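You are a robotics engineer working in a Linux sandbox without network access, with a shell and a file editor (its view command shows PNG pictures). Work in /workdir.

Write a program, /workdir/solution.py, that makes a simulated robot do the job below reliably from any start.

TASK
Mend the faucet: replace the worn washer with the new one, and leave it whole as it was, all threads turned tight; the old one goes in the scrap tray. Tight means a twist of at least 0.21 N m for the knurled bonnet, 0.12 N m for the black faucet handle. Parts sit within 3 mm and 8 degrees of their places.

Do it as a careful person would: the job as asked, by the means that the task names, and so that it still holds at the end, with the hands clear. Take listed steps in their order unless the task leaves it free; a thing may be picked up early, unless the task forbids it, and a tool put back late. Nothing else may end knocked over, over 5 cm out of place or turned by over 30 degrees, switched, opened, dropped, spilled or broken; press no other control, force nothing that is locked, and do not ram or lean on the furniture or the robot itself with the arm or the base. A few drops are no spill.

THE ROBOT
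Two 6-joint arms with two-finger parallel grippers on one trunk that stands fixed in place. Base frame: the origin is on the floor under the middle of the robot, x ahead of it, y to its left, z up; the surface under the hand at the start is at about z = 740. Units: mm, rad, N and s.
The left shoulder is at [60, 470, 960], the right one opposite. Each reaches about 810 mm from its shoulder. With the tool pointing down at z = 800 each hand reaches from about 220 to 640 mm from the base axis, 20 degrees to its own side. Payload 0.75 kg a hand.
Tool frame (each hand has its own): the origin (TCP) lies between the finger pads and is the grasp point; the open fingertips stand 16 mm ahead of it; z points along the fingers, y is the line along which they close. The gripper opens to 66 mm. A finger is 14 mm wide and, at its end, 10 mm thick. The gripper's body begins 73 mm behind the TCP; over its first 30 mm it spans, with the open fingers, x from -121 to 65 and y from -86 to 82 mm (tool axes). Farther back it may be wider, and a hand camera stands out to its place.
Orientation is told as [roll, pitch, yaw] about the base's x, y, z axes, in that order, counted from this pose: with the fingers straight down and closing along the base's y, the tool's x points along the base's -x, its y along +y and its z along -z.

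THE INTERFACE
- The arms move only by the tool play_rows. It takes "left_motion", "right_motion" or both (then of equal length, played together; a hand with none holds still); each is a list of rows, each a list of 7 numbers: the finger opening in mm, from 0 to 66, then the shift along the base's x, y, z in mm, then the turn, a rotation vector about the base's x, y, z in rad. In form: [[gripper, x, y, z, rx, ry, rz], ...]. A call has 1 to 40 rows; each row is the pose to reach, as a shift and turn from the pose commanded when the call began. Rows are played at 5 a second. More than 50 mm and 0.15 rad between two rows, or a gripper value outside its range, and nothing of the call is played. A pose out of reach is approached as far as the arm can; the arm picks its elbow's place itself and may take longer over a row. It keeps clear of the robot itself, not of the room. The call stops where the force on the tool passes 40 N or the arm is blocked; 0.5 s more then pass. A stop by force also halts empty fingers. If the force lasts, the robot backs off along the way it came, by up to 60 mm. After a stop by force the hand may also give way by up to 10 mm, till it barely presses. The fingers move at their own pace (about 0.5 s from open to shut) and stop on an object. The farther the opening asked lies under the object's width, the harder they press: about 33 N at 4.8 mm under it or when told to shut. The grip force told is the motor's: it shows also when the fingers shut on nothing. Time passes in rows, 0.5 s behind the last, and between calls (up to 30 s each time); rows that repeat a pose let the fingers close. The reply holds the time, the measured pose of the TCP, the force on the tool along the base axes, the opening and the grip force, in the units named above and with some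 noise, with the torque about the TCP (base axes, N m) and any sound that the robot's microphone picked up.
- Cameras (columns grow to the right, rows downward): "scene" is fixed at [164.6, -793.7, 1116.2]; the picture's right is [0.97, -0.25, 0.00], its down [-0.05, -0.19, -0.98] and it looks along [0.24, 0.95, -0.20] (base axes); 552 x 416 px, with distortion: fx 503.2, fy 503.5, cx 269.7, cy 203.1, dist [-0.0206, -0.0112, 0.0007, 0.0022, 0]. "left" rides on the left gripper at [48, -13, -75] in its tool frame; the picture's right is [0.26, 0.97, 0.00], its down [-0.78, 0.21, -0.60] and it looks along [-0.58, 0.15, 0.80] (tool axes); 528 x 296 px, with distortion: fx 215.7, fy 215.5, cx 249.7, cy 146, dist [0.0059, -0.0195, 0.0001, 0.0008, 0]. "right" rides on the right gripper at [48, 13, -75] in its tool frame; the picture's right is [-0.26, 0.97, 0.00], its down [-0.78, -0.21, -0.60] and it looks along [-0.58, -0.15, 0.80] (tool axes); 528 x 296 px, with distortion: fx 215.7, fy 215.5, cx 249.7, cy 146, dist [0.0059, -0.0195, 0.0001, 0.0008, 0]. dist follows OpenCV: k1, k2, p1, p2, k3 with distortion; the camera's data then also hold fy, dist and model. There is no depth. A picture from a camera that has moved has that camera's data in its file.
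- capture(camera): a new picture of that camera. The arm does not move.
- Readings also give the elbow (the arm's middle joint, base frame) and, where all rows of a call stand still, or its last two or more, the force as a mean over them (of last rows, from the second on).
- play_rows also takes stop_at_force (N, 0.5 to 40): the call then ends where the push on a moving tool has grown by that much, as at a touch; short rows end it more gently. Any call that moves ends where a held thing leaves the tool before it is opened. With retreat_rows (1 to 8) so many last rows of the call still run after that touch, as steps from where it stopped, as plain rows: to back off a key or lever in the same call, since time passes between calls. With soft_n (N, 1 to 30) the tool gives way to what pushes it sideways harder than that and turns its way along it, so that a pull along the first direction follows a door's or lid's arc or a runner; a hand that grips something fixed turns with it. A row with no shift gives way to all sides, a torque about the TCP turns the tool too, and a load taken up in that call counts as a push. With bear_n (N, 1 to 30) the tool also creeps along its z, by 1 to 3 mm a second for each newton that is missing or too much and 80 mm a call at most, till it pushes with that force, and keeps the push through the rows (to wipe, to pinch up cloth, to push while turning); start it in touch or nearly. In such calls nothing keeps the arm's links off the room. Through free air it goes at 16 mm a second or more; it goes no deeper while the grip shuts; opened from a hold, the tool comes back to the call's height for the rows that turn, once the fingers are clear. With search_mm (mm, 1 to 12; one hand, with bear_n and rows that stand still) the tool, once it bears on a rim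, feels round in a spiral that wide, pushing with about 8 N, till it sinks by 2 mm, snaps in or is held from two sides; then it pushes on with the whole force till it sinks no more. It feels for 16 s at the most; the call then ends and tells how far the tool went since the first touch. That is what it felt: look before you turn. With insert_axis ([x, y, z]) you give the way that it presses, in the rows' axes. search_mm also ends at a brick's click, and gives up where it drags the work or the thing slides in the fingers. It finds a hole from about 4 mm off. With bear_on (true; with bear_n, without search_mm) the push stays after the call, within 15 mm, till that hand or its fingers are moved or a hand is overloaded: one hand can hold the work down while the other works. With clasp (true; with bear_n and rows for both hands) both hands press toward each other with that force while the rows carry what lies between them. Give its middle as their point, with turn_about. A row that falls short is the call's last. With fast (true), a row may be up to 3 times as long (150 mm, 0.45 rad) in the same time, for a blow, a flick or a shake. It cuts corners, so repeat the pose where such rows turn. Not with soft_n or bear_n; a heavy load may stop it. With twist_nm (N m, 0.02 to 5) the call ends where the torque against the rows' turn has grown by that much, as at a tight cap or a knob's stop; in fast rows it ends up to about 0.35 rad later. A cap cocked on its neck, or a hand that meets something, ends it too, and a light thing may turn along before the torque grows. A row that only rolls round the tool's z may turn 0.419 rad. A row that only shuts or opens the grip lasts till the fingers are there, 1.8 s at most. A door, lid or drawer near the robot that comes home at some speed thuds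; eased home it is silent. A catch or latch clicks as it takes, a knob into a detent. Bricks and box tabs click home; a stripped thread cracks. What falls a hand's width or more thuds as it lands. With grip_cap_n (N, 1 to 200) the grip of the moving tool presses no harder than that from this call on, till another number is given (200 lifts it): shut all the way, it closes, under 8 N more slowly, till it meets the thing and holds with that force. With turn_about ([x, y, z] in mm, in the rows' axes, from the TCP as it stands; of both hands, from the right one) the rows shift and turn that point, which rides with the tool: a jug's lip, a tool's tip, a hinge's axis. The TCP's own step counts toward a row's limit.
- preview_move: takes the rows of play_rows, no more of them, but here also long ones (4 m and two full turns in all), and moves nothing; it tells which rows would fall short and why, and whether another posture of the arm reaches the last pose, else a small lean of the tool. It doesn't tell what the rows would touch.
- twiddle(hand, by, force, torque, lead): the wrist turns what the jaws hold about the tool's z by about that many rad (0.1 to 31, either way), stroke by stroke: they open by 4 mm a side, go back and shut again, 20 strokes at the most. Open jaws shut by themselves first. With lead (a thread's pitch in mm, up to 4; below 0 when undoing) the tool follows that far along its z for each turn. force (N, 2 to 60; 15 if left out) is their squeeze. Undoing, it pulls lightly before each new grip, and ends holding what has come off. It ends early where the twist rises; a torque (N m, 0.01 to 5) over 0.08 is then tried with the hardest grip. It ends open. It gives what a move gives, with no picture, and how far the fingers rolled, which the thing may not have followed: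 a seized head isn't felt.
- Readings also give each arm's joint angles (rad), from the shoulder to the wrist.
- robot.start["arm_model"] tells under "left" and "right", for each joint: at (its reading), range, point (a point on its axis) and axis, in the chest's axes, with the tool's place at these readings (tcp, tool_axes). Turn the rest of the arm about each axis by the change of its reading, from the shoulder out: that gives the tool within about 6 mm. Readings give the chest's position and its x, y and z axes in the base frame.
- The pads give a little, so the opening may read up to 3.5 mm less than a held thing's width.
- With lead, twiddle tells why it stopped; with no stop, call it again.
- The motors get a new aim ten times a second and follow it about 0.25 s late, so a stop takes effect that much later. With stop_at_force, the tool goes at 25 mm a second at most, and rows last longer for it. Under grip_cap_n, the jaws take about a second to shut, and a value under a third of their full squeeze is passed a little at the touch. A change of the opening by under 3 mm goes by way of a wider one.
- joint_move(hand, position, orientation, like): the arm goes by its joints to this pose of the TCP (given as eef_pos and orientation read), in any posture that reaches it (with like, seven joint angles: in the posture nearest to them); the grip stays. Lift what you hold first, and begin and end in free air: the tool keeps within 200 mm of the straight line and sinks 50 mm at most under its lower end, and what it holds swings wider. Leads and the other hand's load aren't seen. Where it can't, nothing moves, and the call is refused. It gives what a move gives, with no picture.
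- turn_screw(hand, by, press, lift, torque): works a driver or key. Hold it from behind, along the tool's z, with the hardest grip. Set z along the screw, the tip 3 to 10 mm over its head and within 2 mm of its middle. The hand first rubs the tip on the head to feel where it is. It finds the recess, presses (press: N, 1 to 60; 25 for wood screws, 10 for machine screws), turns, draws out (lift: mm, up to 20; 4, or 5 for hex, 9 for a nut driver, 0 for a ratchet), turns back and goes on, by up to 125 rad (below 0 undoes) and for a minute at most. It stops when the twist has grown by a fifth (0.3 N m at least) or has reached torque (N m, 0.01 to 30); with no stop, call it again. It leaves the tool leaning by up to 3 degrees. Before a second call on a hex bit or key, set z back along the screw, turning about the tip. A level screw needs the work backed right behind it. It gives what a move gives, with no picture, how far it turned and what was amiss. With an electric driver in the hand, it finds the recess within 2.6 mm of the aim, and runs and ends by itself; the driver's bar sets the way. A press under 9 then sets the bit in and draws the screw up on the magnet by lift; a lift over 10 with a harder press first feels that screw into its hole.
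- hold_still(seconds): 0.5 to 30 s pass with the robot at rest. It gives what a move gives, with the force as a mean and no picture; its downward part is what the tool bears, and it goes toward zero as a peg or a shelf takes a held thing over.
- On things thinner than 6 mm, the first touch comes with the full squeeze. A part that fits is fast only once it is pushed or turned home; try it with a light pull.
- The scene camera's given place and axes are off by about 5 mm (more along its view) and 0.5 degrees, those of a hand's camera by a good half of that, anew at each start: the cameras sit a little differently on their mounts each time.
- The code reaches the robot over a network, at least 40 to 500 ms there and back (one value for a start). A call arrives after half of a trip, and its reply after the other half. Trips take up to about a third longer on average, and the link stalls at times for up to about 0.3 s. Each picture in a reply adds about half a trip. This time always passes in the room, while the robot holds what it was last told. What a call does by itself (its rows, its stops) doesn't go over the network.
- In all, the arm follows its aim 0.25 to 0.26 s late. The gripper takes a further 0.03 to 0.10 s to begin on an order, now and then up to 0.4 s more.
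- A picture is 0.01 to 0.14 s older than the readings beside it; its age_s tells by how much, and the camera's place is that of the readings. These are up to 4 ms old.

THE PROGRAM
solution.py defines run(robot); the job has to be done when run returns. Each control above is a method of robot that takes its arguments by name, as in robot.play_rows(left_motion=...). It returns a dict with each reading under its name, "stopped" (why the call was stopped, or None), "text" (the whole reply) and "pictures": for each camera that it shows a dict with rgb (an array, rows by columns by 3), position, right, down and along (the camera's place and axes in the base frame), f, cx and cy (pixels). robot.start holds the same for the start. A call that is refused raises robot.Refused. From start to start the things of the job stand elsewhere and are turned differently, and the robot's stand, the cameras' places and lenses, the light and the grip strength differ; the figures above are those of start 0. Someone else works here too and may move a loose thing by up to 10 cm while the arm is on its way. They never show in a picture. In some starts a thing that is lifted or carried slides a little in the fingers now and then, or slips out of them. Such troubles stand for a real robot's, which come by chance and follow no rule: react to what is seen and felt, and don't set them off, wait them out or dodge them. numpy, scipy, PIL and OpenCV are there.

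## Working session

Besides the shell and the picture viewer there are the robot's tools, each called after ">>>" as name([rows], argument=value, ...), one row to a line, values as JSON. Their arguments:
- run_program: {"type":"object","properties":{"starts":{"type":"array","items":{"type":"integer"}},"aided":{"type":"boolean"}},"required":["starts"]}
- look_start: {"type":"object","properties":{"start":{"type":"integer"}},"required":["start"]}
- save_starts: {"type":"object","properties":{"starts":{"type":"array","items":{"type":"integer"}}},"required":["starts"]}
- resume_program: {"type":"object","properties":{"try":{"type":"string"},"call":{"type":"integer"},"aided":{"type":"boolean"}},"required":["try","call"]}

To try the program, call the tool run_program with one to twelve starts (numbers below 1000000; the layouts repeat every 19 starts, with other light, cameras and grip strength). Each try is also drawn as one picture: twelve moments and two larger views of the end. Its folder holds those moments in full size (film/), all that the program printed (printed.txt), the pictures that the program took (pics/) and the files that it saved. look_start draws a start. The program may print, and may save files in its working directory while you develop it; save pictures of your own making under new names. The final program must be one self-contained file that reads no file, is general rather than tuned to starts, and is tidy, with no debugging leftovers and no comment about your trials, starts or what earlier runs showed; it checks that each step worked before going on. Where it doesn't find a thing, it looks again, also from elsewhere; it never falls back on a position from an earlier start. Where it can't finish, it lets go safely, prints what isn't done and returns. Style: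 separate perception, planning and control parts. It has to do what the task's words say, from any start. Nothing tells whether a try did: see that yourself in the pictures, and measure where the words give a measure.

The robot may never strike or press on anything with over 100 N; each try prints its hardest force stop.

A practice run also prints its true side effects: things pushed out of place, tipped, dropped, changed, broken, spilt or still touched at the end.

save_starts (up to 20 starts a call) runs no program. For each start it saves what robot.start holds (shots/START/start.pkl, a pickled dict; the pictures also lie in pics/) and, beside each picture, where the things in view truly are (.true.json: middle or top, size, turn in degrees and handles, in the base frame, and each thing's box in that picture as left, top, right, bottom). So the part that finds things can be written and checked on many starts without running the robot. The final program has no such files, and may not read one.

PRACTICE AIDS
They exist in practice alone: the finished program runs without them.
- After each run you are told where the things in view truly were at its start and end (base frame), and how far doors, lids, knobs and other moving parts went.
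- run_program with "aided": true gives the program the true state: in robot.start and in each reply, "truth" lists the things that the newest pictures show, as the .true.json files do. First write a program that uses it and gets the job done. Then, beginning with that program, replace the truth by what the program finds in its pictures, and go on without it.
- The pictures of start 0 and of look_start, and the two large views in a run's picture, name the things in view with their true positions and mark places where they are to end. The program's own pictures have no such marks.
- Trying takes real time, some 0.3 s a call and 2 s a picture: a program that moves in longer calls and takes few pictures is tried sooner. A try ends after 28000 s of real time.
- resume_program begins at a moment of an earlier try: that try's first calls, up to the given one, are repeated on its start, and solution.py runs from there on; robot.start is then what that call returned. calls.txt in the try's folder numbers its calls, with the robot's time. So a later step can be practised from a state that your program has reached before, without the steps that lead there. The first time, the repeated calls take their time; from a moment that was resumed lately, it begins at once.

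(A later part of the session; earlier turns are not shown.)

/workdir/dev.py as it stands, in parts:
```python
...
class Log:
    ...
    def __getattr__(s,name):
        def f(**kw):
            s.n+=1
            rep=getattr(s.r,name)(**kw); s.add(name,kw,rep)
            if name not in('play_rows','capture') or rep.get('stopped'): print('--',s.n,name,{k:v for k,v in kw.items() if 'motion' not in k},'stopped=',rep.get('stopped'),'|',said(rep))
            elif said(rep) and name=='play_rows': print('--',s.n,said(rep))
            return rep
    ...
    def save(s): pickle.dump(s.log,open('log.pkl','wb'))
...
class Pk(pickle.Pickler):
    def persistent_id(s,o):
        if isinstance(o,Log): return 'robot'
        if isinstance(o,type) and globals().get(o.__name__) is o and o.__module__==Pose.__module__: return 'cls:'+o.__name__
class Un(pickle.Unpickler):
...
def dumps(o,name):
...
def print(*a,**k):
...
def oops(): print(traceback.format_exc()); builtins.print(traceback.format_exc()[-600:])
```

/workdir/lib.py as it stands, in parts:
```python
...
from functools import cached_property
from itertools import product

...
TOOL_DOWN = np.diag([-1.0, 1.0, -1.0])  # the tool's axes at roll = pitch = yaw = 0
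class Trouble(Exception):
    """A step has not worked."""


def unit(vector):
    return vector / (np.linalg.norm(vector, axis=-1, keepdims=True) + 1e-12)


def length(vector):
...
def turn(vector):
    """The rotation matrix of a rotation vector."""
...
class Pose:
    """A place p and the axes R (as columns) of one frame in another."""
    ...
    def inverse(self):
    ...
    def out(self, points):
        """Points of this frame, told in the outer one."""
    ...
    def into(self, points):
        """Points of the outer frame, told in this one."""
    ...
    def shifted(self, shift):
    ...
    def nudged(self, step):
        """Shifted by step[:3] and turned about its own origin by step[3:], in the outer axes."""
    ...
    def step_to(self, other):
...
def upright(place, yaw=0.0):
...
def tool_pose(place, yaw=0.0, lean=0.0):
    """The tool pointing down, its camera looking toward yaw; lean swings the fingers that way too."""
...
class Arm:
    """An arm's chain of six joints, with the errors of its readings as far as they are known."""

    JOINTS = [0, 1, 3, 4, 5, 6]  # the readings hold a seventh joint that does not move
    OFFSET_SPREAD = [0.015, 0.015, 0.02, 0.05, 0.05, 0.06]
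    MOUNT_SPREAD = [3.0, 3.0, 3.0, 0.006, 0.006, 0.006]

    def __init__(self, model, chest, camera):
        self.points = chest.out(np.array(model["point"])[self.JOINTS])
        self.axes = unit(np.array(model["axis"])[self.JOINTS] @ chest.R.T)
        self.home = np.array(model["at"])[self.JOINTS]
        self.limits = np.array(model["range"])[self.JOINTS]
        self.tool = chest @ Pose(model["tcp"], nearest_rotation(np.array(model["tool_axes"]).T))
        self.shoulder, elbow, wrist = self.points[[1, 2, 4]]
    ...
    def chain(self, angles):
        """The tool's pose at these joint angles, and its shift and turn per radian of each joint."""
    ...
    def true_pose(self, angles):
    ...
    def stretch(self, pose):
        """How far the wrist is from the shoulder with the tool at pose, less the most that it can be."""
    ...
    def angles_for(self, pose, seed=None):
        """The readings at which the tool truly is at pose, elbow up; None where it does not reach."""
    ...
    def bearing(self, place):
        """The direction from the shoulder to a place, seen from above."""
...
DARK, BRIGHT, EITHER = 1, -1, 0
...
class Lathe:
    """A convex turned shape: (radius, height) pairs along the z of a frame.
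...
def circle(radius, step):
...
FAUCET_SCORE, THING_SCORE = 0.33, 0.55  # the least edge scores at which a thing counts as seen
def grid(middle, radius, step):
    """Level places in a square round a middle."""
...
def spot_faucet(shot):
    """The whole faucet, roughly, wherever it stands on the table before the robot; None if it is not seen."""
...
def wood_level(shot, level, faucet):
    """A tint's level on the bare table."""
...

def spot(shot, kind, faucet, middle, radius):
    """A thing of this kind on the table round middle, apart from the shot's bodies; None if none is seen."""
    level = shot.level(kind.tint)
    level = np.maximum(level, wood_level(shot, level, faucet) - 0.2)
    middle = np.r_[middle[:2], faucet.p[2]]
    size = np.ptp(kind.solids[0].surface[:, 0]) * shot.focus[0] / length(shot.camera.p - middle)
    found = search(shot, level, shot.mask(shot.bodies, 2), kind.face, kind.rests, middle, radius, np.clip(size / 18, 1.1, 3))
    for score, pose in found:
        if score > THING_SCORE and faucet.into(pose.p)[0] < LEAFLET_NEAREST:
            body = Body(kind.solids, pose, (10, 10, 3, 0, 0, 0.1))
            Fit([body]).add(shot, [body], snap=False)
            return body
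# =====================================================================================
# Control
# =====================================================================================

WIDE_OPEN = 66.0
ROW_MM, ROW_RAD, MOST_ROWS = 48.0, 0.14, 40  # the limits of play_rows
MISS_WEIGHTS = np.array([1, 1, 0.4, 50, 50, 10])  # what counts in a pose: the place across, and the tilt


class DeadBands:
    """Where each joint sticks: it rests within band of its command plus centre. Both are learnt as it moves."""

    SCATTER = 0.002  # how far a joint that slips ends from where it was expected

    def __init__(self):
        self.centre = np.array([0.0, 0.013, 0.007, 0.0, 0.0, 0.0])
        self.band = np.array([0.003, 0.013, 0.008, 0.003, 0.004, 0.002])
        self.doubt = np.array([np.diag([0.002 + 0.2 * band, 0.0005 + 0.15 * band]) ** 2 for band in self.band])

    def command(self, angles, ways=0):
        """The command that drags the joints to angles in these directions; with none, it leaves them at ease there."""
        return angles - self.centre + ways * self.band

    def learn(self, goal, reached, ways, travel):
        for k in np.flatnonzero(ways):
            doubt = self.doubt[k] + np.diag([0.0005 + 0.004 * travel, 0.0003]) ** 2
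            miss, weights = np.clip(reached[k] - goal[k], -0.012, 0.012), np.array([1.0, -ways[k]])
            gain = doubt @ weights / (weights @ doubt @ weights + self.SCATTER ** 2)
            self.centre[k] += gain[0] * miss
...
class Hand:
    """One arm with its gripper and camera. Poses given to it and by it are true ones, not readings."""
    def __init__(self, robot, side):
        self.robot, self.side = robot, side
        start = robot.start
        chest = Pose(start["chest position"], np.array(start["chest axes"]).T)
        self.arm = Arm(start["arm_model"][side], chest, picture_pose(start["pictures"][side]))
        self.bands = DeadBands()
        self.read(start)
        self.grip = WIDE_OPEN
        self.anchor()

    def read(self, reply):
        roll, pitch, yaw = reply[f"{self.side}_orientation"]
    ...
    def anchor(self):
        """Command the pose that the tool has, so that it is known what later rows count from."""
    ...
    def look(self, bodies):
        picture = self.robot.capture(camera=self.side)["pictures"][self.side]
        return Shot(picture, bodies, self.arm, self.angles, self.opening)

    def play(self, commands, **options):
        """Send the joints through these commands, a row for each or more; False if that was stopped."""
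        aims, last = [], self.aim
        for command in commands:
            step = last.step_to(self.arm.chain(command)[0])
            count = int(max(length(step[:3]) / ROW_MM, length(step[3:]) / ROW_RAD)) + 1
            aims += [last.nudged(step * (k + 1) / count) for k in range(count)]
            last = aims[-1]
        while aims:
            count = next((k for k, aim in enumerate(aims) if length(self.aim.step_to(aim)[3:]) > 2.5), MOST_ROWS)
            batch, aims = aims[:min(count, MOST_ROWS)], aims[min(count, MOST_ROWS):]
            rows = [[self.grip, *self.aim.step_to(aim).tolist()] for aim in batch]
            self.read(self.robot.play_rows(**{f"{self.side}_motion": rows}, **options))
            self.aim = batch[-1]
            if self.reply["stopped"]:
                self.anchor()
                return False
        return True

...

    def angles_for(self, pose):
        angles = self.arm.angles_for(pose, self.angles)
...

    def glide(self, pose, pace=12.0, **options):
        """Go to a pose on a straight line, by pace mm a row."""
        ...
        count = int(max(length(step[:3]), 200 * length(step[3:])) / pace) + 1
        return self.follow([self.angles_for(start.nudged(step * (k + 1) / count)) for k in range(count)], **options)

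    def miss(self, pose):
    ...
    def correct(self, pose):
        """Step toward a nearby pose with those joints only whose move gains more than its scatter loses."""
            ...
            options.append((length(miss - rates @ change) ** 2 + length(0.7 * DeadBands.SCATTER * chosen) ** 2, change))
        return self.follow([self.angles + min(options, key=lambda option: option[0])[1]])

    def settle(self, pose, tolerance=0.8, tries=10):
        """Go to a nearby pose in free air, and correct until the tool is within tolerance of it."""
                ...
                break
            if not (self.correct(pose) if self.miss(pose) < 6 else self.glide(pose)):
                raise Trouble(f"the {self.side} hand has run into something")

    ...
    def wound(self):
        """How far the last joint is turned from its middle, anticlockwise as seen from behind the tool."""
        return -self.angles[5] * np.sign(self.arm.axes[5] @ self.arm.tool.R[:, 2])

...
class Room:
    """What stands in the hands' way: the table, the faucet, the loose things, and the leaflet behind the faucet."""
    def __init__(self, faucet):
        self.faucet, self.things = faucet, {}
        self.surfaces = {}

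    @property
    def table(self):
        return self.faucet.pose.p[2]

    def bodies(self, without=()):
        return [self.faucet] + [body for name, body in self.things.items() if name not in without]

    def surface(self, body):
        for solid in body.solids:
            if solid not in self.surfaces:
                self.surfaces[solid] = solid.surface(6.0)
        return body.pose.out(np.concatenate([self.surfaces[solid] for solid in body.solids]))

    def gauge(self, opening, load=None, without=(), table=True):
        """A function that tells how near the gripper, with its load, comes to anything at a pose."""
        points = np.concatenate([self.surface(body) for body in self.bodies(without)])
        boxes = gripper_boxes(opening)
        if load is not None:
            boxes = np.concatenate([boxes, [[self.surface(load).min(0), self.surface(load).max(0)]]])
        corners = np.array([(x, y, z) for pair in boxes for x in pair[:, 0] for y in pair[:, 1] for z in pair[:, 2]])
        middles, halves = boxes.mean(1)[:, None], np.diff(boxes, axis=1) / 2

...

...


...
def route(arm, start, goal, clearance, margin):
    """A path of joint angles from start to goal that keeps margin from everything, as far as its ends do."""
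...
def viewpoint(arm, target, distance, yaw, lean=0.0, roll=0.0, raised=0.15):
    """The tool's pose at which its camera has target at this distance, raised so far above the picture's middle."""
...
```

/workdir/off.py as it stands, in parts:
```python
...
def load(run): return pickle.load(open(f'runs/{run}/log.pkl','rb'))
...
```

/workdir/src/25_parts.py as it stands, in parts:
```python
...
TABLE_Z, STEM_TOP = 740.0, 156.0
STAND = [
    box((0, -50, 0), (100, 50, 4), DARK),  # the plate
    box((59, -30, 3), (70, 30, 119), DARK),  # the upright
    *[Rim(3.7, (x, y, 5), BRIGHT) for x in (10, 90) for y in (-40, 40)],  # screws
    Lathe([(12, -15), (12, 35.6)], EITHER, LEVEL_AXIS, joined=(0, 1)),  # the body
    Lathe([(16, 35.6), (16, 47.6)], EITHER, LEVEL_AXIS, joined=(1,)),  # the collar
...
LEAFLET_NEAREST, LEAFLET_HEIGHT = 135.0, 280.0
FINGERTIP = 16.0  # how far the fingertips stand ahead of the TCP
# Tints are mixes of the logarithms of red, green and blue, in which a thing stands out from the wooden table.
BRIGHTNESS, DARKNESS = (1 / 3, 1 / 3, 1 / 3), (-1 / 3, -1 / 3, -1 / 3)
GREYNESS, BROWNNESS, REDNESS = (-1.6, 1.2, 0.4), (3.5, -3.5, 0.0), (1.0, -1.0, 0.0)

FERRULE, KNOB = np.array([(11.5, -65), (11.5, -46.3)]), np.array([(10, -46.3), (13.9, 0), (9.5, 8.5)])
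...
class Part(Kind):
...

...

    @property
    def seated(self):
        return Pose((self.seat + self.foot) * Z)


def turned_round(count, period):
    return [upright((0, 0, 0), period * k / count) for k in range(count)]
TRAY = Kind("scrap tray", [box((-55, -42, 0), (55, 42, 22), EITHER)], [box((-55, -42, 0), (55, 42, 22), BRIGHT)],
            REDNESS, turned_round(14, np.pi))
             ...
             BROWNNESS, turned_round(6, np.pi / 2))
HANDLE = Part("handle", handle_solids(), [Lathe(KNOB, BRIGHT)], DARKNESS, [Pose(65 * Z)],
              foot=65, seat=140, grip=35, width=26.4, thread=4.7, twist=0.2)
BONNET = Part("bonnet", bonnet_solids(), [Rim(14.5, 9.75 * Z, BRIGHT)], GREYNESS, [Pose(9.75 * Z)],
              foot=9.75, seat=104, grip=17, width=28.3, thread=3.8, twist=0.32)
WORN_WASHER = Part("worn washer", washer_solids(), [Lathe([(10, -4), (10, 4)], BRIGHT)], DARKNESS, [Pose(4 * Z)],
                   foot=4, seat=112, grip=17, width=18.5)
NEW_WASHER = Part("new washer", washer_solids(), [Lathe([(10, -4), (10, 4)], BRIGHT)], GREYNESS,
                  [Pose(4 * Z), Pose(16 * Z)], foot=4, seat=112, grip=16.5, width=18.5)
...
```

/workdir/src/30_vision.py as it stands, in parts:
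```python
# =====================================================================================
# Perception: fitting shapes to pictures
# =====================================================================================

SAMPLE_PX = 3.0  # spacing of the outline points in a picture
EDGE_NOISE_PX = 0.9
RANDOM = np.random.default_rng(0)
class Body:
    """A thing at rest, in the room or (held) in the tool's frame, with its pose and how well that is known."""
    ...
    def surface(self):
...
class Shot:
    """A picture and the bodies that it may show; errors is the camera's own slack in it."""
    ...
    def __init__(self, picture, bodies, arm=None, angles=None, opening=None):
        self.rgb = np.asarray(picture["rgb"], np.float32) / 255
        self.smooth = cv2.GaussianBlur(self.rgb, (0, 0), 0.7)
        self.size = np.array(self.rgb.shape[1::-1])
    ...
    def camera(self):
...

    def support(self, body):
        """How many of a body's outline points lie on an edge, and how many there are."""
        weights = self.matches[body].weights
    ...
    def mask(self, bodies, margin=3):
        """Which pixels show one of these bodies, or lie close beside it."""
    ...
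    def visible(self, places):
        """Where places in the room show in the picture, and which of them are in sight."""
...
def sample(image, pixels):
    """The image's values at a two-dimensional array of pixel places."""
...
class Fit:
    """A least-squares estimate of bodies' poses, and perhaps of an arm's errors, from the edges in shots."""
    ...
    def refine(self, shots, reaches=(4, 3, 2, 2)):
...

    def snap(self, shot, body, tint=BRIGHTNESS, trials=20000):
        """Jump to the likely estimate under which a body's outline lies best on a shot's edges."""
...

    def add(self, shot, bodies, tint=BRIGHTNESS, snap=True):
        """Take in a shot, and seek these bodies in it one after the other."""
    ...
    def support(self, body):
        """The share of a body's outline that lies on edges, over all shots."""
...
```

```bash
cd /workdir; python - <<'E'
p='src/25_parts.py'; s=open(p).read()
s=s.replace("BRIGHTNESS, DARKNESS = (1 / 3, 1 / 3, 1 / 3), (-1 / 3, -1 / 3, -1 / 3)\nGREYNESS, BROWNNESS, REDNESS = (-1.6, 1.2, 0.4), (3.5, -3.5, 0.0), (1.0, -1.0, 0.0)","BRIGHTNESS, GREYNESS, REDNESS = (1 / 3, 1 / 3, 1 / 3), (-1.6, 1.2, 0.4), (1.0, -1.0, 0.0)")
s=s.replace("[Lathe(KNOB, BRIGHT)], DARKNESS","[Lathe(KNOB, DARK)], BRIGHTNESS").replace("[Lathe([(10, -4), (10, 4)], BRIGHT)], DARKNESS","[Lathe([(10, -4), (10, 4)], DARK)], BRIGHTNESS")
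a=s.index("BLOCK = "); b=s.index("HANDLE = "); s=s[:a]+s[b:]
s=s.replace('''    @property
    def seated(self):''','''    @property
    def height(self):
        return self.foot + max(solid.surface[:, 2].max(initial=0) for solid in self.solids)

    @property
    def seated(self):''')
open(p,'w').write(s)
p='src/10_geometry.py'; s=open(p).read()
s=s.replace('''    """A step has not worked."""

''','''    """A step has not worked."""


class Slipped(Trouble):
    """What a hand held has left its fingers."""

''').replace("MOUNT_SPREAD = [3.0, 3.0, 3.0,","MOUNT_SPREAD = [3.5, 3.5, 3.5,")
open(p,'w').write(s)
p='src/30_vision.py'; s=open(p).read()
a=s.index("    def add(self"); b=s.index("    def support(self, body):\n        \"\"\"The share")
s=s[:a]+'''    def add(self, shot, body, tint=None):
        """Seek a body in a shot: close to where it is expected or, with a tint to go by, wherever it is likely."""
        if shot not in self.shots:
            self.shots.append(shot)
            self.sought[shot] = []
        if tint:
            self.snap(shot, body, tint)
        self.sought[shot].append(body)
        self.refine([shot])

'''+s[b:]
s=s.replace("def snap(self, shot, body, tint=BRIGHTNESS, trials=20000):","def snap(self, shot, body, tint, trials=20000):")
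s=s.replace('''        self.rgb = np.asarray(picture["rgb"], np.float32) / 255
''','''        self.picture, self.opening = picture, opening
        self.rgb = np.asarray(picture["rgb"], np.float32) / 255
''')
open(p,'w').write(s)
p='src/40_finding.py'; s=open(p).read()
a=s.index("def spot(shot")
s=s[:a]+'''def spot(shot, kind, faucet, middle, radius):
    """A thing of this kind on the table round middle, apart from the shot's bodies; None if none is seen."""
    level, look = shot.level(kind.tint), kind.face[0].look
    wood = wood_level(shot, level, faucet)
    level = np.minimum(level, wood + 0.2) if look == DARK else np.maximum(level, wood - 0.2)
    middle = np.r_[middle[:2], faucet.p[2]]
    size = np.ptp(kind.solids[0].surface[:, 0]) * shot.focus[0] / length(shot.camera.p - middle)
    blur = np.clip(size / 18, 1.1, 3)
    for score, pose in search(shot, level, shot.mask(shot.bodies, 2), kind.face, kind.rests, middle, radius, blur):
        if score > THING_SCORE and faucet.into(pose.p)[0] < LEAFLET_NEAREST:
            body = Body(kind.solids, pose, (10, 10, 3, 0, 0, 0.1))
            Fit([body]).add(shot, body)
            return body


def is_bare(shot, faucet, place, radius):
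    """Whether the shot shows nothing but wood within radius of a place."""
    places = grid(place, radius, 3.0)
    pixels, seen = shot.visible(places[np.linalg.norm(places - place, axis=1) < radius])
    odd = np.zeros(len(seen), bool)
    for tint, limit in ((REDNESS, 0.09), (GREYNESS, 0.33), (BRIGHTNESS, -0.9)):
        level = cv2.GaussianBlur(shot.level(tint), (0, 0), 1.0)
        odd |= (sample(level, pixels[None])[0] - wood_level(shot, level, faucet)) / limit > 1
    return seen.mean() > 0.7 and odd[seen].mean() < 0.04


def place_camera(shots):
    """Learn roughly where a hand's camera sits from the open fingers, which stay dark in the brightest of its shots."""
    last, rgb = shots[-1], np.max([shot.picture["rgb"] for shot in shots], axis=0)
    rgb = np.maximum(rgb, 0.5 * np.median(rgb[:len(rgb) // 5], axis=(0, 1)))
    merged = Shot({**last.picture, "rgb": rgb}, [], last.arm, last.angles, last.opening)
    Fit([last.arm]).add(merged, merged.fingers, BRIGHTNESS)


def spot_held(shot, part, guess):
    """How a part sits in the fingers, which centre it but let it slide and pivot; None if it is not seen there."""
    body = Body(part.solids, guess, (3, 0.5, 3, 0.025, 0.12, 0), held=True)
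    fit = Fit([body])
    fit.add(shot, body, part.tint)
    return body if fit.support(body) > 0.3 else None


def height_over_seat(shot, part, faucet):
    """How far a part on the stem is above its seat; None if it is not seen there."""
    stand = Body(STAND, faucet, (1, 1, 1, 0, 0, 0))
    body = Body(part.solids, faucet @ part.seated, (1, 1, 4, 0, 0, 0))
    shot.bodies = [stand, body, shot.fingers]
    fit = Fit([stand, body])
    fit.add(shot, stand)
    fit.add(shot, body, BRIGHTNESS)
    return body.errors[2] - stand.errors[2] if fit.support(body) > 0.3 else None
'''
open(p,'w').write(s)

p='src/50_control.py'; s=open(p).read()
s=s.replace('''        self.grip = WIDE_OPEN
        self.anchor()''','''        self.grip = WIDE_OPEN
        self.load = None  # the body that it carries
        self.first_shot = Shot(start["pictures"][side], [], self.arm, self.angles, self.opening)
        self.anchor()''')
a=s.index("    def play(self"); b=s.index("    def angles_for(self, pose):")
s=s[:a]+'''    def send(self, steps, **options):
        """Play rows of steps from the present aim; False if that was stopped."""
        rows = [[self.grip, *np.asarray(step, float).tolist()] for step in steps]
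        self.read(self.robot.play_rows(**{f"{self.side}_motion": rows}, **options))
        self.aim = self.aim.nudged(np.asarray(steps[-1], float))
        return not self.reply["stopped"]

    def play(self, commands):
        """Send the joints through these commands, a row for each or more."""
        aims, last = [], self.aim
        for command in commands:
            step = last.step_to(self.arm.chain(command)[0])
            count = int(max(length(step[:3]) / ROW_MM, length(step[3:]) / ROW_RAD)) + 1
            aims += [last.nudged(step * (k + 1) / count) for k in range(count)]
            last = aims[-1]
        while aims:
            steps = [self.aim.step_to(aim) for aim in aims[:MOST_ROWS]]
            count = next((k for k, step in enumerate(steps) if length(step[3:]) > 2.5), MOST_ROWS)
            stopped, aims = not self.send(steps[:count]), aims[count:]
            if stopped:
                self.anchor()
            if self.load and self.opening < 10:
                raise Slipped("it has slipped out of the fingers")
            if stopped:
                raise Trouble(f"the {self.side} hand has run into something")

    def follow(self, path, free=True, ease=True):
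        """Drag the joints along a path of angles, then leave them at ease. Only free moves teach the bands."""
        before, reached, ways, commands = self.angles, self.angles, np.zeros(6), []
        for angles in path:
            moving = np.abs(angles - reached) > 0.00025
            ways, reached = np.where(moving, np.sign(angles - reached), ways), np.where(moving, angles, reached)
            commands.append(self.bands.command(angles, ways))
        self.play(commands + [commands[-1]] * 2 + [self.bands.command(path[-1])] * ease)
        if free:
            self.bands.learn(path[-1], self.angles, ways, np.abs(path[-1] - before)[1:3].max())

'''+s[b:]
s=s.replace("        return self.follow([self.angles_for(start","        self.follow([self.angles_for(start").replace("        return self.follow([self.angles + min","        self.follow([self.angles + min")
a=s.index("            if not (self.correct(pose)"); b=s.index("    @property\n    def wound")
s=s[:a]+'''            if self.miss(pose) < 6:
                self.correct(pose)
            else:
                self.glide(pose)

    def sink(self, goal, step=4.0):
        """Go down over a pose step by step, till it is reached or the way is barred; how far above it that is."""
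        while True:
            above = self.pose.p[2] - goal.p[2]
            self.glide(goal.shifted(max(above - step, 0) * Z), free=False)
            left = self.pose.p[2] - goal.p[2]
            if left < 1.0 or above - left < 0.3 * step:
                return left

    def set_grip(self, opening):
        self.grip = float(np.clip(opening, 0, WIDE_OPEN))
        self.send([np.zeros(6)] * 2)

    def let_go(self, opening):
        self.load = None
        self.set_grip(opening)

    def roll(self, by, pace=0.4, **options):
        """Turn the tool about its own axis, anticlockwise as seen from behind it; False if that was stopped."""
        count = int(abs(by) / pace) + 1
        return self.send([np.r_[0, 0, 0, -by * (k + 1) / count * self.aim.R[:, 2]] for k in range(count)], **options)

    def rolled(self, pose, wound):
        """A pose turned about the tool's axis to where the last joint is wound this far."""
        angles = self.angles_for(pose)
        angles[5] += (self.wound - wound) * self.handedness + self.angles[5] - angles[5]
        return self.arm.true_pose(angles)

'''+s[b:]
s=s.replace("        return -self.angles[5] * np.sign(self.arm.axes[5] @ self.arm.tool.R[:, 2])","        return -self.angles[5] * self.handedness")
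a=s.index("    def rolled(self"); b=s.index("    @property\n    def wound")
s=s[:a]+s[b:]
s=s.replace("self.handedness","np.sign(self.arm.axes[5] @ self.arm.tool.R[:, 2])")
s=s.replace('''    @property
    def wound''','''    @property
    def yaw(self):
        return Pose(R=self.pose.R @ TOOL_DOWN).yaw

    @property
    def wound''')
s=s.replace("        return Shot(picture, bodies, self.arm, self.angles, self.opening)","        return Shot(picture, bodies + [self.load] * bool(self.load), self.arm, self.angles, self.opening)")
open(p,'w').write(s)

p='src/60_planning.py'; s=open(p).read()
a=s.index("        self.faucet, self.things = faucet, {}"); b=s.index("        corners = np.array([(x, y, z) for pair")
s=s[:a]+'''        self.faucet, self.things = faucet, {}

    def bodies(self, without=()):
        return [self.faucet] + [body for kind, body in self.things.items() if kind not in without]

    def on_stem(self, height):
        """The place on the stem's axis at this height over the table."""
        return self.faucet.pose.out(height * Z)

    def hides(self, eye, place, without=()):
        return any(solid.hides(body.pose.into(eye), body.pose.into([place]))[0]
                   for body in self.bodies(without) for solid in body.solids)

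    def gauge(self, opening, load=None, without=(), table=True):
        """A function that tells how near the gripper, with its load, comes to anything at a pose."""
        points = np.concatenate([body.surface for body in self.bodies(without)])
        boxes = gripper_boxes(opening)
        if load:
            boxes = np.concatenate([boxes, [[load.surface.min(0), load.surface.max(0)]]])
'''+s[b:]
s=s.rstrip()+'''


def views(arm, room, kind, target, distance, clearance, leans=(0, -0.2, 0.2, 0.4, 0.6, 0.8)):
    """Poses, the best first and each from another side, from which a hand's camera sees a thing at target."""
    sides = []
    for factor, lean, side in product((1, 1.3, 1.7), leans, (0, 0.6, -0.6, 1.2, -1.2)):
        pose = viewpoint(arm, target, factor * distance, arm.bearing(target) + side, lean, raised=0.3)
        if side not in sides and arm.angles_for(pose) is not None and clearance(pose) > 25:
            if not room.hides((pose @ arm.mount).p, target + 25 * Z, without=[kind]):
                sides.append(side)
                yield pose


YAWS = np.array([0, 1, -1, 2, -2, 3, -3, 4, -4, 5, -5, 6, -6]) * 0.4  # turns of the tool from the arm's bearing


def grasp_pose(part, pose, yaw, lean):
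    """Where the tool grips a part that stands at pose, with the fingertips no lower than its foot."""
    tool = tool_pose(pose.p, yaw, lean)
    tool = tool.shifted((part.foot - part.grip) * tool.R[:, 2])
    lowest = tool.p[2] - FINGERTIP * np.cos(lean) - 6 * abs(np.sin(lean))
    return tool.shifted(max(0, pose.p[2] - part.foot - lowest) * Z)


def hover_pose(part, grasp):
    """The pose behind a grasp from which the part is in plain sight, with the fingers clear over it."""
    return grasp.shifted(-max(40, part.height - part.grip + FINGERTIP + 20) * grasp.R[:, 2])


def holding_pose(load, place, yaw):
    """The tool's pose at which its load stands upright with its origin at place."""
    axes = tool_pose(place, yaw).R
    axis = axes @ load.pose.R[:, 2]
    axes = turn(unit(np.cross(axis, Z)) * np.arccos(np.clip(axis[2], -1, 1))) @ axes
    return Pose(place - axes @ load.pose.p, axes)


def cheapest(arm, options, clearance, least=6.0):
    """Of (cost, poses, choice) options that the arm can take, the (cost, choice) that is best; nearness costs too."""
    best = (np.inf, None)
    for cost, poses, choice in sorted(options, key=lambda option: option[0]):
        if cost >= best[0]:
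            break
        if max(map(arm.stretch, poses)) < -4 and (gap := min(map(clearance, poses))) > least:
            cost += 0.02 * max(0, 22 - gap)
            if cost < best[0] and all(arm.angles_for(pose) is not None for pose in poses):
                best = (cost, choice)
    return best


def plan_grasp(arm, room, part):
    """The cost of the best grasp of a part on the table, and its yaw and lean."""
    pose, options = room.things[part].pose, []
    for side, lean in product(YAWS, (0, 0.1, -0.1, 0.2, -0.2, 0.3, -0.3, 0.4, 0.5, 0.6)):
        grasp = grasp_pose(part, pose, arm.bearing(pose.p) + side, lean)
        options.append((abs(lean) + 0.05 * abs(side), (grasp, hover_pose(part, grasp)), (arm.bearing(pose.p) + side, lean)))
    return cheapest(arm, options, room.gauge(part.width + PICK_SLACK, without=[part], table=False))


def plan_setting(arm, room, part, load, place):
    """The yaw with which the tool best sets its load down at a place."""
    options = []
    for side in YAWS:
        pose = holding_pose(load, place + part.foot * Z, arm.bearing(place) + side)
        options.append((0.05 * abs(side), (pose, pose.shifted(40 * Z)), arm.bearing(place) + side))
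    return cheapest(arm, options, room.gauge(part.width + PICK_SLACK, table=False))[1]


def plan_drop(arm, room, load):
    """The tool's pose at which its load is low in the tray, as near to the tray's middle as can be."""
    tray, options = room.things[TRAY].pose, []
    for x, y, side, lean in product((0, 12, -12, 24, -24), (0, 12, -12), YAWS, (0, 0.2, -0.2, 0.4, -0.4, 0.6, 0.8)):
        place = tray.out((x, y, 14 + 8 * abs(lean)))
        pose = tool_pose(place, arm.bearing(place) + side, lean)
        pose = pose.shifted(-pose.R @ load.pose.p)
        options.append((0.015 * np.hypot(x, y) + 0.5 * abs(lean) + 0.05 * abs(side), (pose, pose.shifted(50 * Z)), pose))
    return cheapest(arm, options, room.gauge(WORN_WASHER.width + STEM_SLACK, without=[TRAY], table=False))[1]


def parking_places(arms, room, part):
    """Places on the table that these arms reach well, the roomiest first, and each well apart from those before it."""
    faucet = room.faucet.pose
    places = faucet.out([(x, y, 0) for x in range(-175, 1, 15) for y in range(-210, 211, 15)])
    places = places[[all(arm.stretch(tool_pose(place + 120 * Z)) < -15 for arm in arms) and place[0] > 215 for place in places]]
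    gaps = np.full(len(places), 110.0)
    for kind, body in [(None, room.faucet), *room.things.items()]:
        if kind is not part:
            gap = np.linalg.norm(places[:, None, :2] - body.surface[::3, :2], axis=2).min(1)
            gaps = np.minimum(gaps, gap + (25 if kind is TRAY else 0))
    costs, offered = 0.1 * np.linalg.norm(places - faucet.p, axis=1) - gaps, []
    for place in places[np.argsort(costs)][np.sort(costs) < -40]:
        if all(length(place - other) > 40 for other in offered):
            offered.append(place)
            yield place
'''
s=s.replace('''# =====================================================================================


def gripper_boxes''','''# =====================================================================================

PICK_SLACK, STEM_SLACK = 24.0, 14.0  # how much wider than a part the fingers open on the table, and on the faucet


def gripper_boxes''')
open(p,'w').write(s)
E
cat > src/70_skills.py <<'E'
# =====================================================================================
# The job
# =====================================================================================

# Views for calibrating a hand: the side from which it looks, its lean and roll, and the least distance.
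CALIBRATION_VIEWS = [(0, -0.2, 0, 330), (0, 0, 0, 220), (-0.9, 0.6, 0.2, 170), (-1.6, 0, 0, 200), (-2.3, -0.2, 0, 200),
                     (0, 0.8, -0.3, 170), (0, 0, 0.4, 200), (0.9, 0.3, 0, 180), (1.6, 0, 0, 200), (0, 0.1, 0, 160)]
# Places in the faucet's frame over which the table is searched.
SURVEY_PLACES = [(-60, -130, 0), (-60, 130, 0), (-140, 0, 0), (40, 170, 0), (40, -170, 0), (-170, 180, 0), (-170, -180, 0),
                 (-50, 280, 0), (-50, -260, 0)]
WOUND = 2.75  # a stroke turns the last joint from this far on one side to as far on the other


class Bench:
    """The two hands at the faucet, and what they can do there."""

    def __init__(self, robot):
        self.robot = robot
        self.hands = [Hand(robot, side) for side in ("left", "right")]
        self.room = self.main = self.active = None
        self.calibrated = []
        self.mounted = []  # the parts that are on the stem

    # ---- Getting about ----

    def travel(self, hand, pose, margin=20.0, without=()):
        goal = hand.arm.angles_for(pose)
        if goal is None:
            raise Trouble(f"the {hand.side} hand does not reach {pose.p.round()}")
        hand.follow(route(hand.arm, hand.angles, goal, self.room.gauge(hand.opening, hand.load, without), margin))

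    def park(self, hand):
        self.travel(hand, tool_pose(hand.arm.shoulder * [1, 0.8, 1] + (190, 0, 120)), 30)

    def use(self, hand):
        """Make this the hand that works, with the other one out of its way."""
        if hand is not self.active:
            self.park(next(other for other in self.hands if other is not hand))
            self.active = hand
        if hand not in self.calibrated:
            self.calibrate(hand)

    def shots(self, hand, kind, target, distance, count, **options):
        """Shots of a place, each from another side."""
        clearance = self.room.gauge(hand.opening, hand.load)
        for pose in islice(views(hand.arm, self.room, kind, target, distance, clearance, **options), count):
            self.use(hand)
            self.travel(hand, pose, 25)
            yield hand.look(self.room.bodies(without=[kind]))

    # ---- Getting to know the place ----

    def find_faucet(self):
        shots = (Shot(self.robot.capture(camera="scene")["pictures"]["scene"], []) for _ in range(2))
        for shot in chain(shots, (hand.look([]) for hand in self.hands)):
            if faucet := spot_faucet(shot):
                self.room = Room(faucet)
                self.main = min(self.hands, key=lambda hand: length(hand.arm.shoulder - faucet.pose.p))
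                self.use(self.main)
                self.room.faucet = Body(STAND, faucet.pose)
                for part in (WORN_WASHER, BONNET, HANDLE):
                    self.note_mounted(part)
                return
        raise Trouble("the faucet is not to be seen")

    def calibrate(self, hand):
        """Learn the errors of a hand's readings from views of the faucet; the first hand also learns its place."""
        arm, room = hand.arm, self.room
        faucet = Body(STAND, room.faucet.pose, (3, 3, 3, 0, 0, 0)) if self.calibrated else room.faucet
        arm.errors, faucet.errors, fit = np.zeros(12), np.zeros(6), Fit([arm, faucet])
        hand.set_grip(WIDE_OPEN)
        for side, lean, roll, least in CALIBRATION_VIEWS:
            margin, target = 30 if len(fit.shots) < 3 else 18, faucet.pose.out((20, 0, 100))
            clearance = room.gauge(WIDE_OPEN)
            poses = (viewpoint(arm, target, distance, arm.bearing(target) + side, lean + more, roll)
                     for more in (0, 0.3, 0.6) for distance in range(least, 380, 15))
            pose = next((pose for pose in poses if clearance(pose) > margin and arm.angles_for(pose) is not None), None)
            if pose:
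                self.travel(hand, pose, margin)
                shot = hand.look([faucet, *room.things.values()])
                if not fit.shots:
                    place_camera([hand.first_shot, shot])
                fit.add(shot, shot.fingers)
                fit.add(shot, faucet, BRIGHTNESS)
        fit.refine(fit.shots, (3, 2, 2))
        if len(fit.shots) < 3 or fit.support(faucet) < 0.5:
            raise Trouble(f"the {hand.side} hand's pictures do not fit the faucet")
        self.calibrated.append(hand)

    def note_mounted(self, part):
        self.mounted.append(part)
        self.room.things[part] = Body(part.solids, self.room.faucet.pose @ part.seated)

    def note(self, shot, kind, middle, radius):
        """Seek a thing in a shot, and keep its place if it is there."""
        if body := spot(shot, kind, self.room.faucet.pose, middle, radius):
            self.room.things[kind] = body
        return body

    def look_closely(self, hand, kind):
        place = self.room.things[kind].pose.p
        return any(self.note(shot, kind, place, 130) for shot in self.shots(hand, kind, place, 260 if kind is TRAY else 190, 2))

    def find(self, kind):
        """Find a thing on the table: where it was last seen, or else anywhere round the faucet."""
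        faucet, last = self.room.faucet.pose, self.room.things.get(kind)
        hands = [self.active] + [hand for hand in self.hands if hand is not self.active and not self.active.load]
        if last and self.look_closely(self.active, kind):
            return
        places = list(faucet.out(SURVEY_PLACES))
        if last:
            places.sort(key=lambda place: length(place - last.pose.p))
        for hand, place in product(hands, places):
            for shot in self.shots(hand, kind, place, 340, 1):
                if self.note(shot, kind, place, 200) and self.look_closely(hand, kind):
                    return
        self.room.things.pop(kind, None)
        raise Trouble(f"the {kind.name} is not to be found")

    def free_place(self, part, hands):
        """A bare place on the table for a part, in reach of these hands."""
        for place in islice(parking_places([hand.arm for hand in hands], self.room, part), 8):
            if any(is_bare(shot, self.room.faucet.pose, place, 35) for shot in self.shots(self.active, None, place, 240, 1)):
                return place
        raise Trouble(f"there is no free place for the {part.name}")

    # ---- Handling parts on the table ----

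    def take(self, hand, part):
        """Count a part that the fingers have shut on as their load."""
        pose = hand.pose.inverse() @ self.room.things.pop(part).pose
        pose = Pose(pose.p * [1, 0, 1], turn(np.arctan2(pose.R[0, 2], pose.R[2, 2]) * Y))
        hand.load = Body(part.solids, pose, held=True)

    def check_load(self, hand, part):
        """See how a part sits in the fingers now."""
        for _ in range(2):
            shot = hand.look(self.room.bodies())
            shot.bodies.remove(hand.load)
            if body := spot_held(shot, part, hand.load.pose):
                hand.load = body
                return
        raise Trouble(f"the {part.name} is not to be seen in the fingers")

    def pick(self, hand, part):
        """Pick a part up from the table."""
        self.use(hand)
        hand.set_grip(part.width + PICK_SLACK)
        for _ in range(4):
            pose, choice = self.room.things[part].pose, plan_grasp(hand.arm, self.room, part)[1]
            if choice is None:
                raise Trouble(f"the {part.name} is out of the {hand.side} hand's reach")
            self.travel(hand, hover_pose(part, grasp_pose(part, pose, *choice)))
            body = self.note(hand.look(self.room.bodies(without=[part])), part, pose.p, 45)
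            if not body:
                raise Trouble(f"the {part.name} is no longer where it was")
            if length(body.pose.p - pose.p) < 8:
                break
        grasp = grasp_pose(part, body.pose, *choice)
        hand.settle(grasp.shifted(-8 * grasp.R[:, 2]), 1.2)
        hand.sink(grasp)
        hand.set_grip(0)
        if abs(hand.opening - part.width) > 4:
            raise Trouble(f"the fingers have missed the {part.name}")
        self.take(hand, part)
        hand.glide(hand.pose.shifted(40 * Z), 8)
        self.check_load(hand, part)

    def set_down(self, hand, part, place):
        """Stand the part in a hand on the table."""
        yaw = plan_setting(hand.arm, self.room, part, hand.load, place)
        if yaw is None:
            raise Trouble(f"the {part.name} cannot be set down")
        self.travel(hand, holding_pose(hand.load, place + (part.foot + 40) * Z, yaw))
        self.check_load(hand, part)
        pose = holding_pose(hand.load, place + part.foot * Z, yaw)
        hand.settle(pose.shifted(10 * Z), 1.5)
        hand.sink(pose.shifted(-10 * Z))
        self.room.things[part] = Body(part.solids, hand.pose @ hand.load.pose)
        hand.let_go(part.width + PICK_SLACK)
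        hand.glide(hover_pose(part, hand.pose))

    def fetch(self, part):
        """Get a part from the table into the main hand; the other hand brings it nearer if need be."""
        for _ in range(3):
            self.find(part)
            costs = {hand: plan_grasp(hand.arm, self.room, part)[0] + (hand is not self.main) * 0.3 for hand in self.hands}
            hand = min(costs, key=costs.get)
            if hand is self.main:
                return self.pick(hand, part)
            self.use(hand)
            place = self.free_place(part, self.hands)
            self.find(part)
            self.pick(hand, part)
            self.set_down(hand, part, place)
            self.use(self.main)
        raise Trouble(f"the {part.name} does not get into the {self.main.side} hand")

    def drop_in_tray(self):
        """Lay the worn washer, which the main hand holds, in the tray."""
        hand = self.main
        for _ in range(4):
            tray, pose = self.room.things[TRAY].pose, plan_drop(hand.arm, self.room, hand.load)
            if pose is None:
                raise Trouble("the tray is out of reach")
            self.travel(hand, pose.shifted(50 * Z))
            if not self.note(hand.look(self.room.bodies(without=[TRAY])), TRAY, tray.p, 40):
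                self.find(TRAY)
            elif length((self.room.things[TRAY].pose.p - tray.p)[:2]) < 10:
                hand.glide(pose.shifted(12 * Z))
                hand.sink(pose)
                self.room.things[WORN_WASHER] = Body(WORN_WASHER.solids, hand.pose @ hand.load.pose)
                hand.let_go(WORN_WASHER.width + STEM_SLACK)
                return hand.glide(pose.shifted(50 * Z))
        raise Trouble("the tray does not stay where it is seen")

    # ---- Handling parts on the faucet; all by the main hand ----

    def over_stem(self, part, foot):
        """The main hand's pose when it grips a part whose foot is at this height on the stem."""
        place = self.room.on_stem(foot + part.grip)
        return tool_pose(place, self.main.arm.bearing(place))

    def aside(self, pose):
        """The pose a little way from this one toward the main hand's shoulder, clear of the stem."""
        return pose.shifted(55 * unit((self.main.arm.shoulder - pose.p) * [1, 1, 0]))

    def reach_to_stem(self, part):
        """Bring the open fingers round a part on the stem, from the side and then from above."""
        hand, gate = self.main, self.over_stem(part, STEM_TOP + 4)
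        self.use(hand)
        hand.set_grip(part.width + STEM_SLACK + 6)
        self.travel(hand, self.aside(gate))
        hand.settle(self.aside(gate), 2)
        hand.glide(gate)

    def leave_stem(self, part):
        """Draw the hand up and away from the stem, with its last joint unwound."""
        hand = self.main
        if not hand.load:
            hand.roll(-hand.wound)
        pose = hand.pose
        top = self.room.on_stem(STEM_TOP + (7 if hand.load else 4) + part.grip)
        hand.glide(Pose(top, pose.R), 6, free=False)
        hand.glide(self.aside(Pose(top, pose.R)))

    def grip_on_stem(self, part, foot, wound):
        """Wind the open hand's last joint, centre it on the stem, and shut it; whether the part is in it."""
        hand = self.main
        if abs(wound - hand.wound) > 0.2:
            hand.roll(wound - hand.wound)
        hand.settle(tool_pose(self.room.on_stem(foot + part.grip), hand.yaw))
        hand.set_grip(0)
        return abs(hand.opening - part.width) < 3

    def comes_free(self):
        """Try what the fingers hold with a light pull."""
        hand, before = self.main, self.main.pose
        hand.glide(before.shifted(8 * Z), 4, free=False)
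        if hand.pose.p[2] - before.p[2] > 3.5:
            return True
        hand.follow([hand.angles], free=False)
        return False

    def take_off(self, part):
        """Unscrew a part if it has a thread, and lift it off the stem."""
        hand = self.main
        self.reach_to_stem(part)
        for stroke in range(9):
            foot = part.seat + min(part.thread, 0.3 * stroke * part.thread) + (0 if part.thread else (0, 1.5, -1.5)[stroke % 3])
            if self.grip_on_stem(part, foot, -WOUND if part.thread else 0):
                if part.thread:
                    hand.roll(2 * WOUND, 0.3)
                self.room.things[part] = Body(part.solids, upright(hand.pose.p + (part.foot - part.grip) * Z))
                if self.comes_free():
                    self.room.things[part] = Body(part.solids, upright(hand.pose.p + (part.foot - part.grip) * Z))
                    self.mounted.remove(part)
                    self.take(hand, part)
                    return self.leave_stem(part)
            hand.set_grip(part.width + STEM_SLACK)
        raise Trouble(f"the {part.name} does not come off")

    def put_on(self, part):
        """Slip the part in the main hand over the stem, down to its seat or its thread, and let go of it."""
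        hand, rest = self.main, part.seat + part.thread
        yaw, height = hand.arm.bearing(self.room.faucet.pose.p), STEM_TOP

        def at(foot, offset=(0, 0, 0)):
            return holding_pose(hand.load, self.room.on_stem(foot + part.foot) + offset, yaw)

        self.travel(hand, self.aside(at(STEM_TOP + 7)))
        self.check_load(hand, part)
        hand.settle(self.aside(at(STEM_TOP + 7)), 2)
        hand.glide(at(STEM_TOP + 7))
        offsets = [(0, 0, 0)] * 2 + [radius * circle(radius, 1.7)[k] for radius in (1.7, 3.2) for k in range(8 if radius < 2 else 11)]
        for offset in offsets:
            hand.glide(at(height + 4, offset), free=False)
            self.check_load(hand, part)
            hand.settle(at(height + 4, offset), 0.6)
            height = rest - 3 + hand.sink(at(rest - 3, offset))
            if height < rest + 3:
                break
        if height > rest + 6:
            self.leave_stem(part)
            raise Trouble(f"the {part.name} does not go onto the stem")
        hand.let_go(part.width + STEM_SLACK)
        self.note_mounted(part)

    def turn_in(self, part, by, pace, twist):
        """One stroke clockwise, bearing down lightly; how far it went, and whether the twist has ended it."""
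        hand = self.main
        if not self.grip_on_stem(part, part.seat + part.thread / 2, WOUND):
            raise Trouble(f"the {part.name} is not on the stem")
        hand.glide(hand.pose.shifted(-3 * Z), free=False, ease=False)
        wound, stopped = hand.wound, not hand.roll(-by, pace, twist_nm=twist)
        turned = wound - hand.wound
        hand.set_grip(part.width + STEM_SLACK)
        hand.anchor()
        return turned, stopped

    def tighten(self, part):
        """Screw a part down till it seats, then slowly on to its torque."""
        for _ in range(9):
            if self.turn_in(part, 2 * WOUND, 0.14, 0.08)[1] and self.turn_in(part, 1.15, 0.03, part.twist)[1]:
                return
        raise Trouble(f"the {part.name} does not get tight")

    def is_seated(self, part):
        target = self.room.on_stem(part.seat + 10)
        for shot in self.shots(self.main, part, target, 160, 3, leans=(0.7, 0.5, 0.3)):
            height = height_over_seat(shot, part, self.room.faucet.pose)
            if height is not None and abs(height) < 2.5:
                return True
        return False


E
cat > x3.py <<'E'
def run(robot):
    r=Log(robot); b=None
    try:
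        b=Bench(r); b.find_faucet(); h=b.main
        b.find(TRAY); b.find(NEW_WASHER); ck(b,'found')
        for part in (HANDLE,BONNET):
            place=b.free_place(part,[h]); b.take_off(part); b.set_down(h,part,place); ck(b,part.name+'_off')
        b.find(TRAY); b.take_off(WORN_WASHER); b.drop_in_tray(); ck(b,'scrapped')
        for part in (NEW_WASHER,BONNET,HANDLE):
            b.fetch(part); ck(b,part.name+'_fetched'); b.put_on(part); ck(b,part.name+'_on')
            if part.thread: b.tighten(part)
            b.leave_stem(part); b.is_seated(part)
        b.park(h)
    except Exception: oops()
    r.save(); ck(b,'end')
E
cat >> dev.py <<'E'
def ck(b,name):
    n=b.robot.n; print('CK',name,n)
    for h in b.hands: h.first_shot.matches={}
    dumps(b,'ck_%s.pkl'%name.replace(' ','_'))
DEPTH=[0]
def brief(v):
    if isinstance(v,Kind): return v.name
    if isinstance(v,Hand): return v.side
    if isinstance(v,Body): return ('held' if v.held else 'body')+brief(v.pose)
    if isinstance(v,Pose): return '<%s t%s>'%(v.p.round(1),np.degrees(v.R[:2,2]).round(1))
    if isinstance(v,(float,np.floating)): return '%.2f'%v
    if isinstance(v,(tuple,list)): return '('+','.join(map(brief,v))+')'
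    if isinstance(v,(Shot,Arm,Room,Bench)): return ''
    return str(v)
ROBOT=[None]
def traced(f,extra=None,enter=True):
    def g(*a,**k):
        if isinstance(a[0],Bench): ROBOT[0]=a[0].robot
        n=lambda:getattr(ROBOT[0],'n',0)
        head='%s(%s)'%(f.__name__,' '.join(filter(None,map(brief,a))))
        if enter: print(' '*DEPTH[0]+'#%d'%n(),head)
        DEPTH[0]+=1
        try: v=f(*a,**k)
        except Trouble as e: print(' '*DEPTH[0]+'#%d !!'%n(),f.__name__,e); raise
        finally: DEPTH[0]-=1
        x=extra(v,*a) if extra else ''
        if not enter or v is not None or x: print(' '*DEPTH[0]+'#%d'%n(),head if not enter else ' '+f.__name__,'->',brief(v),x)
        return v
    return g
def hs(h): return 'at%s w%.1f f%.0f F%s'%(brief(h.pose),h.opening,h.squeeze,h.reply[h.side+'_wrist_force'])
LAST={}
_search=search
def search(*a):
    v=_search(*a); LAST['s']=v[0][0] if v else 0; return v
_support=Fit.support
def _sup(s,b):
    LAST['u']=_support(s,b); return LAST['u']
Fit.support=_sup
for n in 'find_faucet find free_place pick set_down fetch drop_in_tray take_off put_on tighten is_seated leave_stem'.split(): setattr(Bench,n,traced(getattr(Bench,n)))
Bench.calibrate=traced(Bench.calibrate,lambda v,b,h:'%s %s %s sup %.2f'%(b.room.faucet.pose.p,np.degrees(h.arm.errors[:6]),h.arm.errors[6:9],LAST['u']))
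Bench.grip_on_stem=traced(Bench.grip_on_stem,lambda v,b,*a:hs(b.main),False)
Bench.comes_free=traced(Bench.comes_free,lambda v,b,*a:hs(b.main),False)
Hand.sink=traced(Hand.sink,lambda v,h,*a:hs(h),False)
_roll=Hand.roll
def roll(h,by,pace=.4,**o):
    w=h.wound; z=h.pose.p[2]; v=_roll(h,by,pace,**o)
    if h.grip==0: print(' '*DEPTH[0]+'#%d roll %.2f went %.2f dz %.1f twist %.2f'%(h.robot.n,by,h.wound-w,h.pose.p[2]-z,h.twist),h.reply['stopped'] or '')
    else: LAST['free']=h.twist
    return v
Hand.roll=roll
spot=traced(spot,lambda v,*a:'score %.2f'%LAST['s'],False)
spot_held=traced(spot_held,lambda v,*a:'sup %.2f'%LAST['u'],False)
height_over_seat=traced(height_over_seat,lambda v,*a:'sup %.2f'%LAST['u'],False)
is_bare=traced(is_bare,None,False); plan_grasp=traced(plan_grasp,None,False); plan_drop=traced(plan_drop,None,False)
E
python - <<'E'
p='/workdir/dev.py'; s=open(p).read()
s=s.replace("if name not in('play_rows','capture') or rep.get('stopped')","if name not in('play_rows','capture','joint_move') or rep.get('stopped')")
s=s.replace("if isinstance(o,Log): return 'robot'","if isinstance(o,Log): return 'robot'\n        if isinstance(o,Kind): return 'cls:'+next(k for k,v in globals().items() if v is o)")
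open(p,'w').write(s)
p='/workdir/src/10_geometry.py'; s=open(p).read()
s=s.replace("import product","import chain, islice, product"); open(p,'w').write(s)
E
python build.py dev.py x3.py; python -c "import solution" && python -m pyflakes lib.py 2>&1 | head
```

```text
python3.13: No module named pyflakes
```

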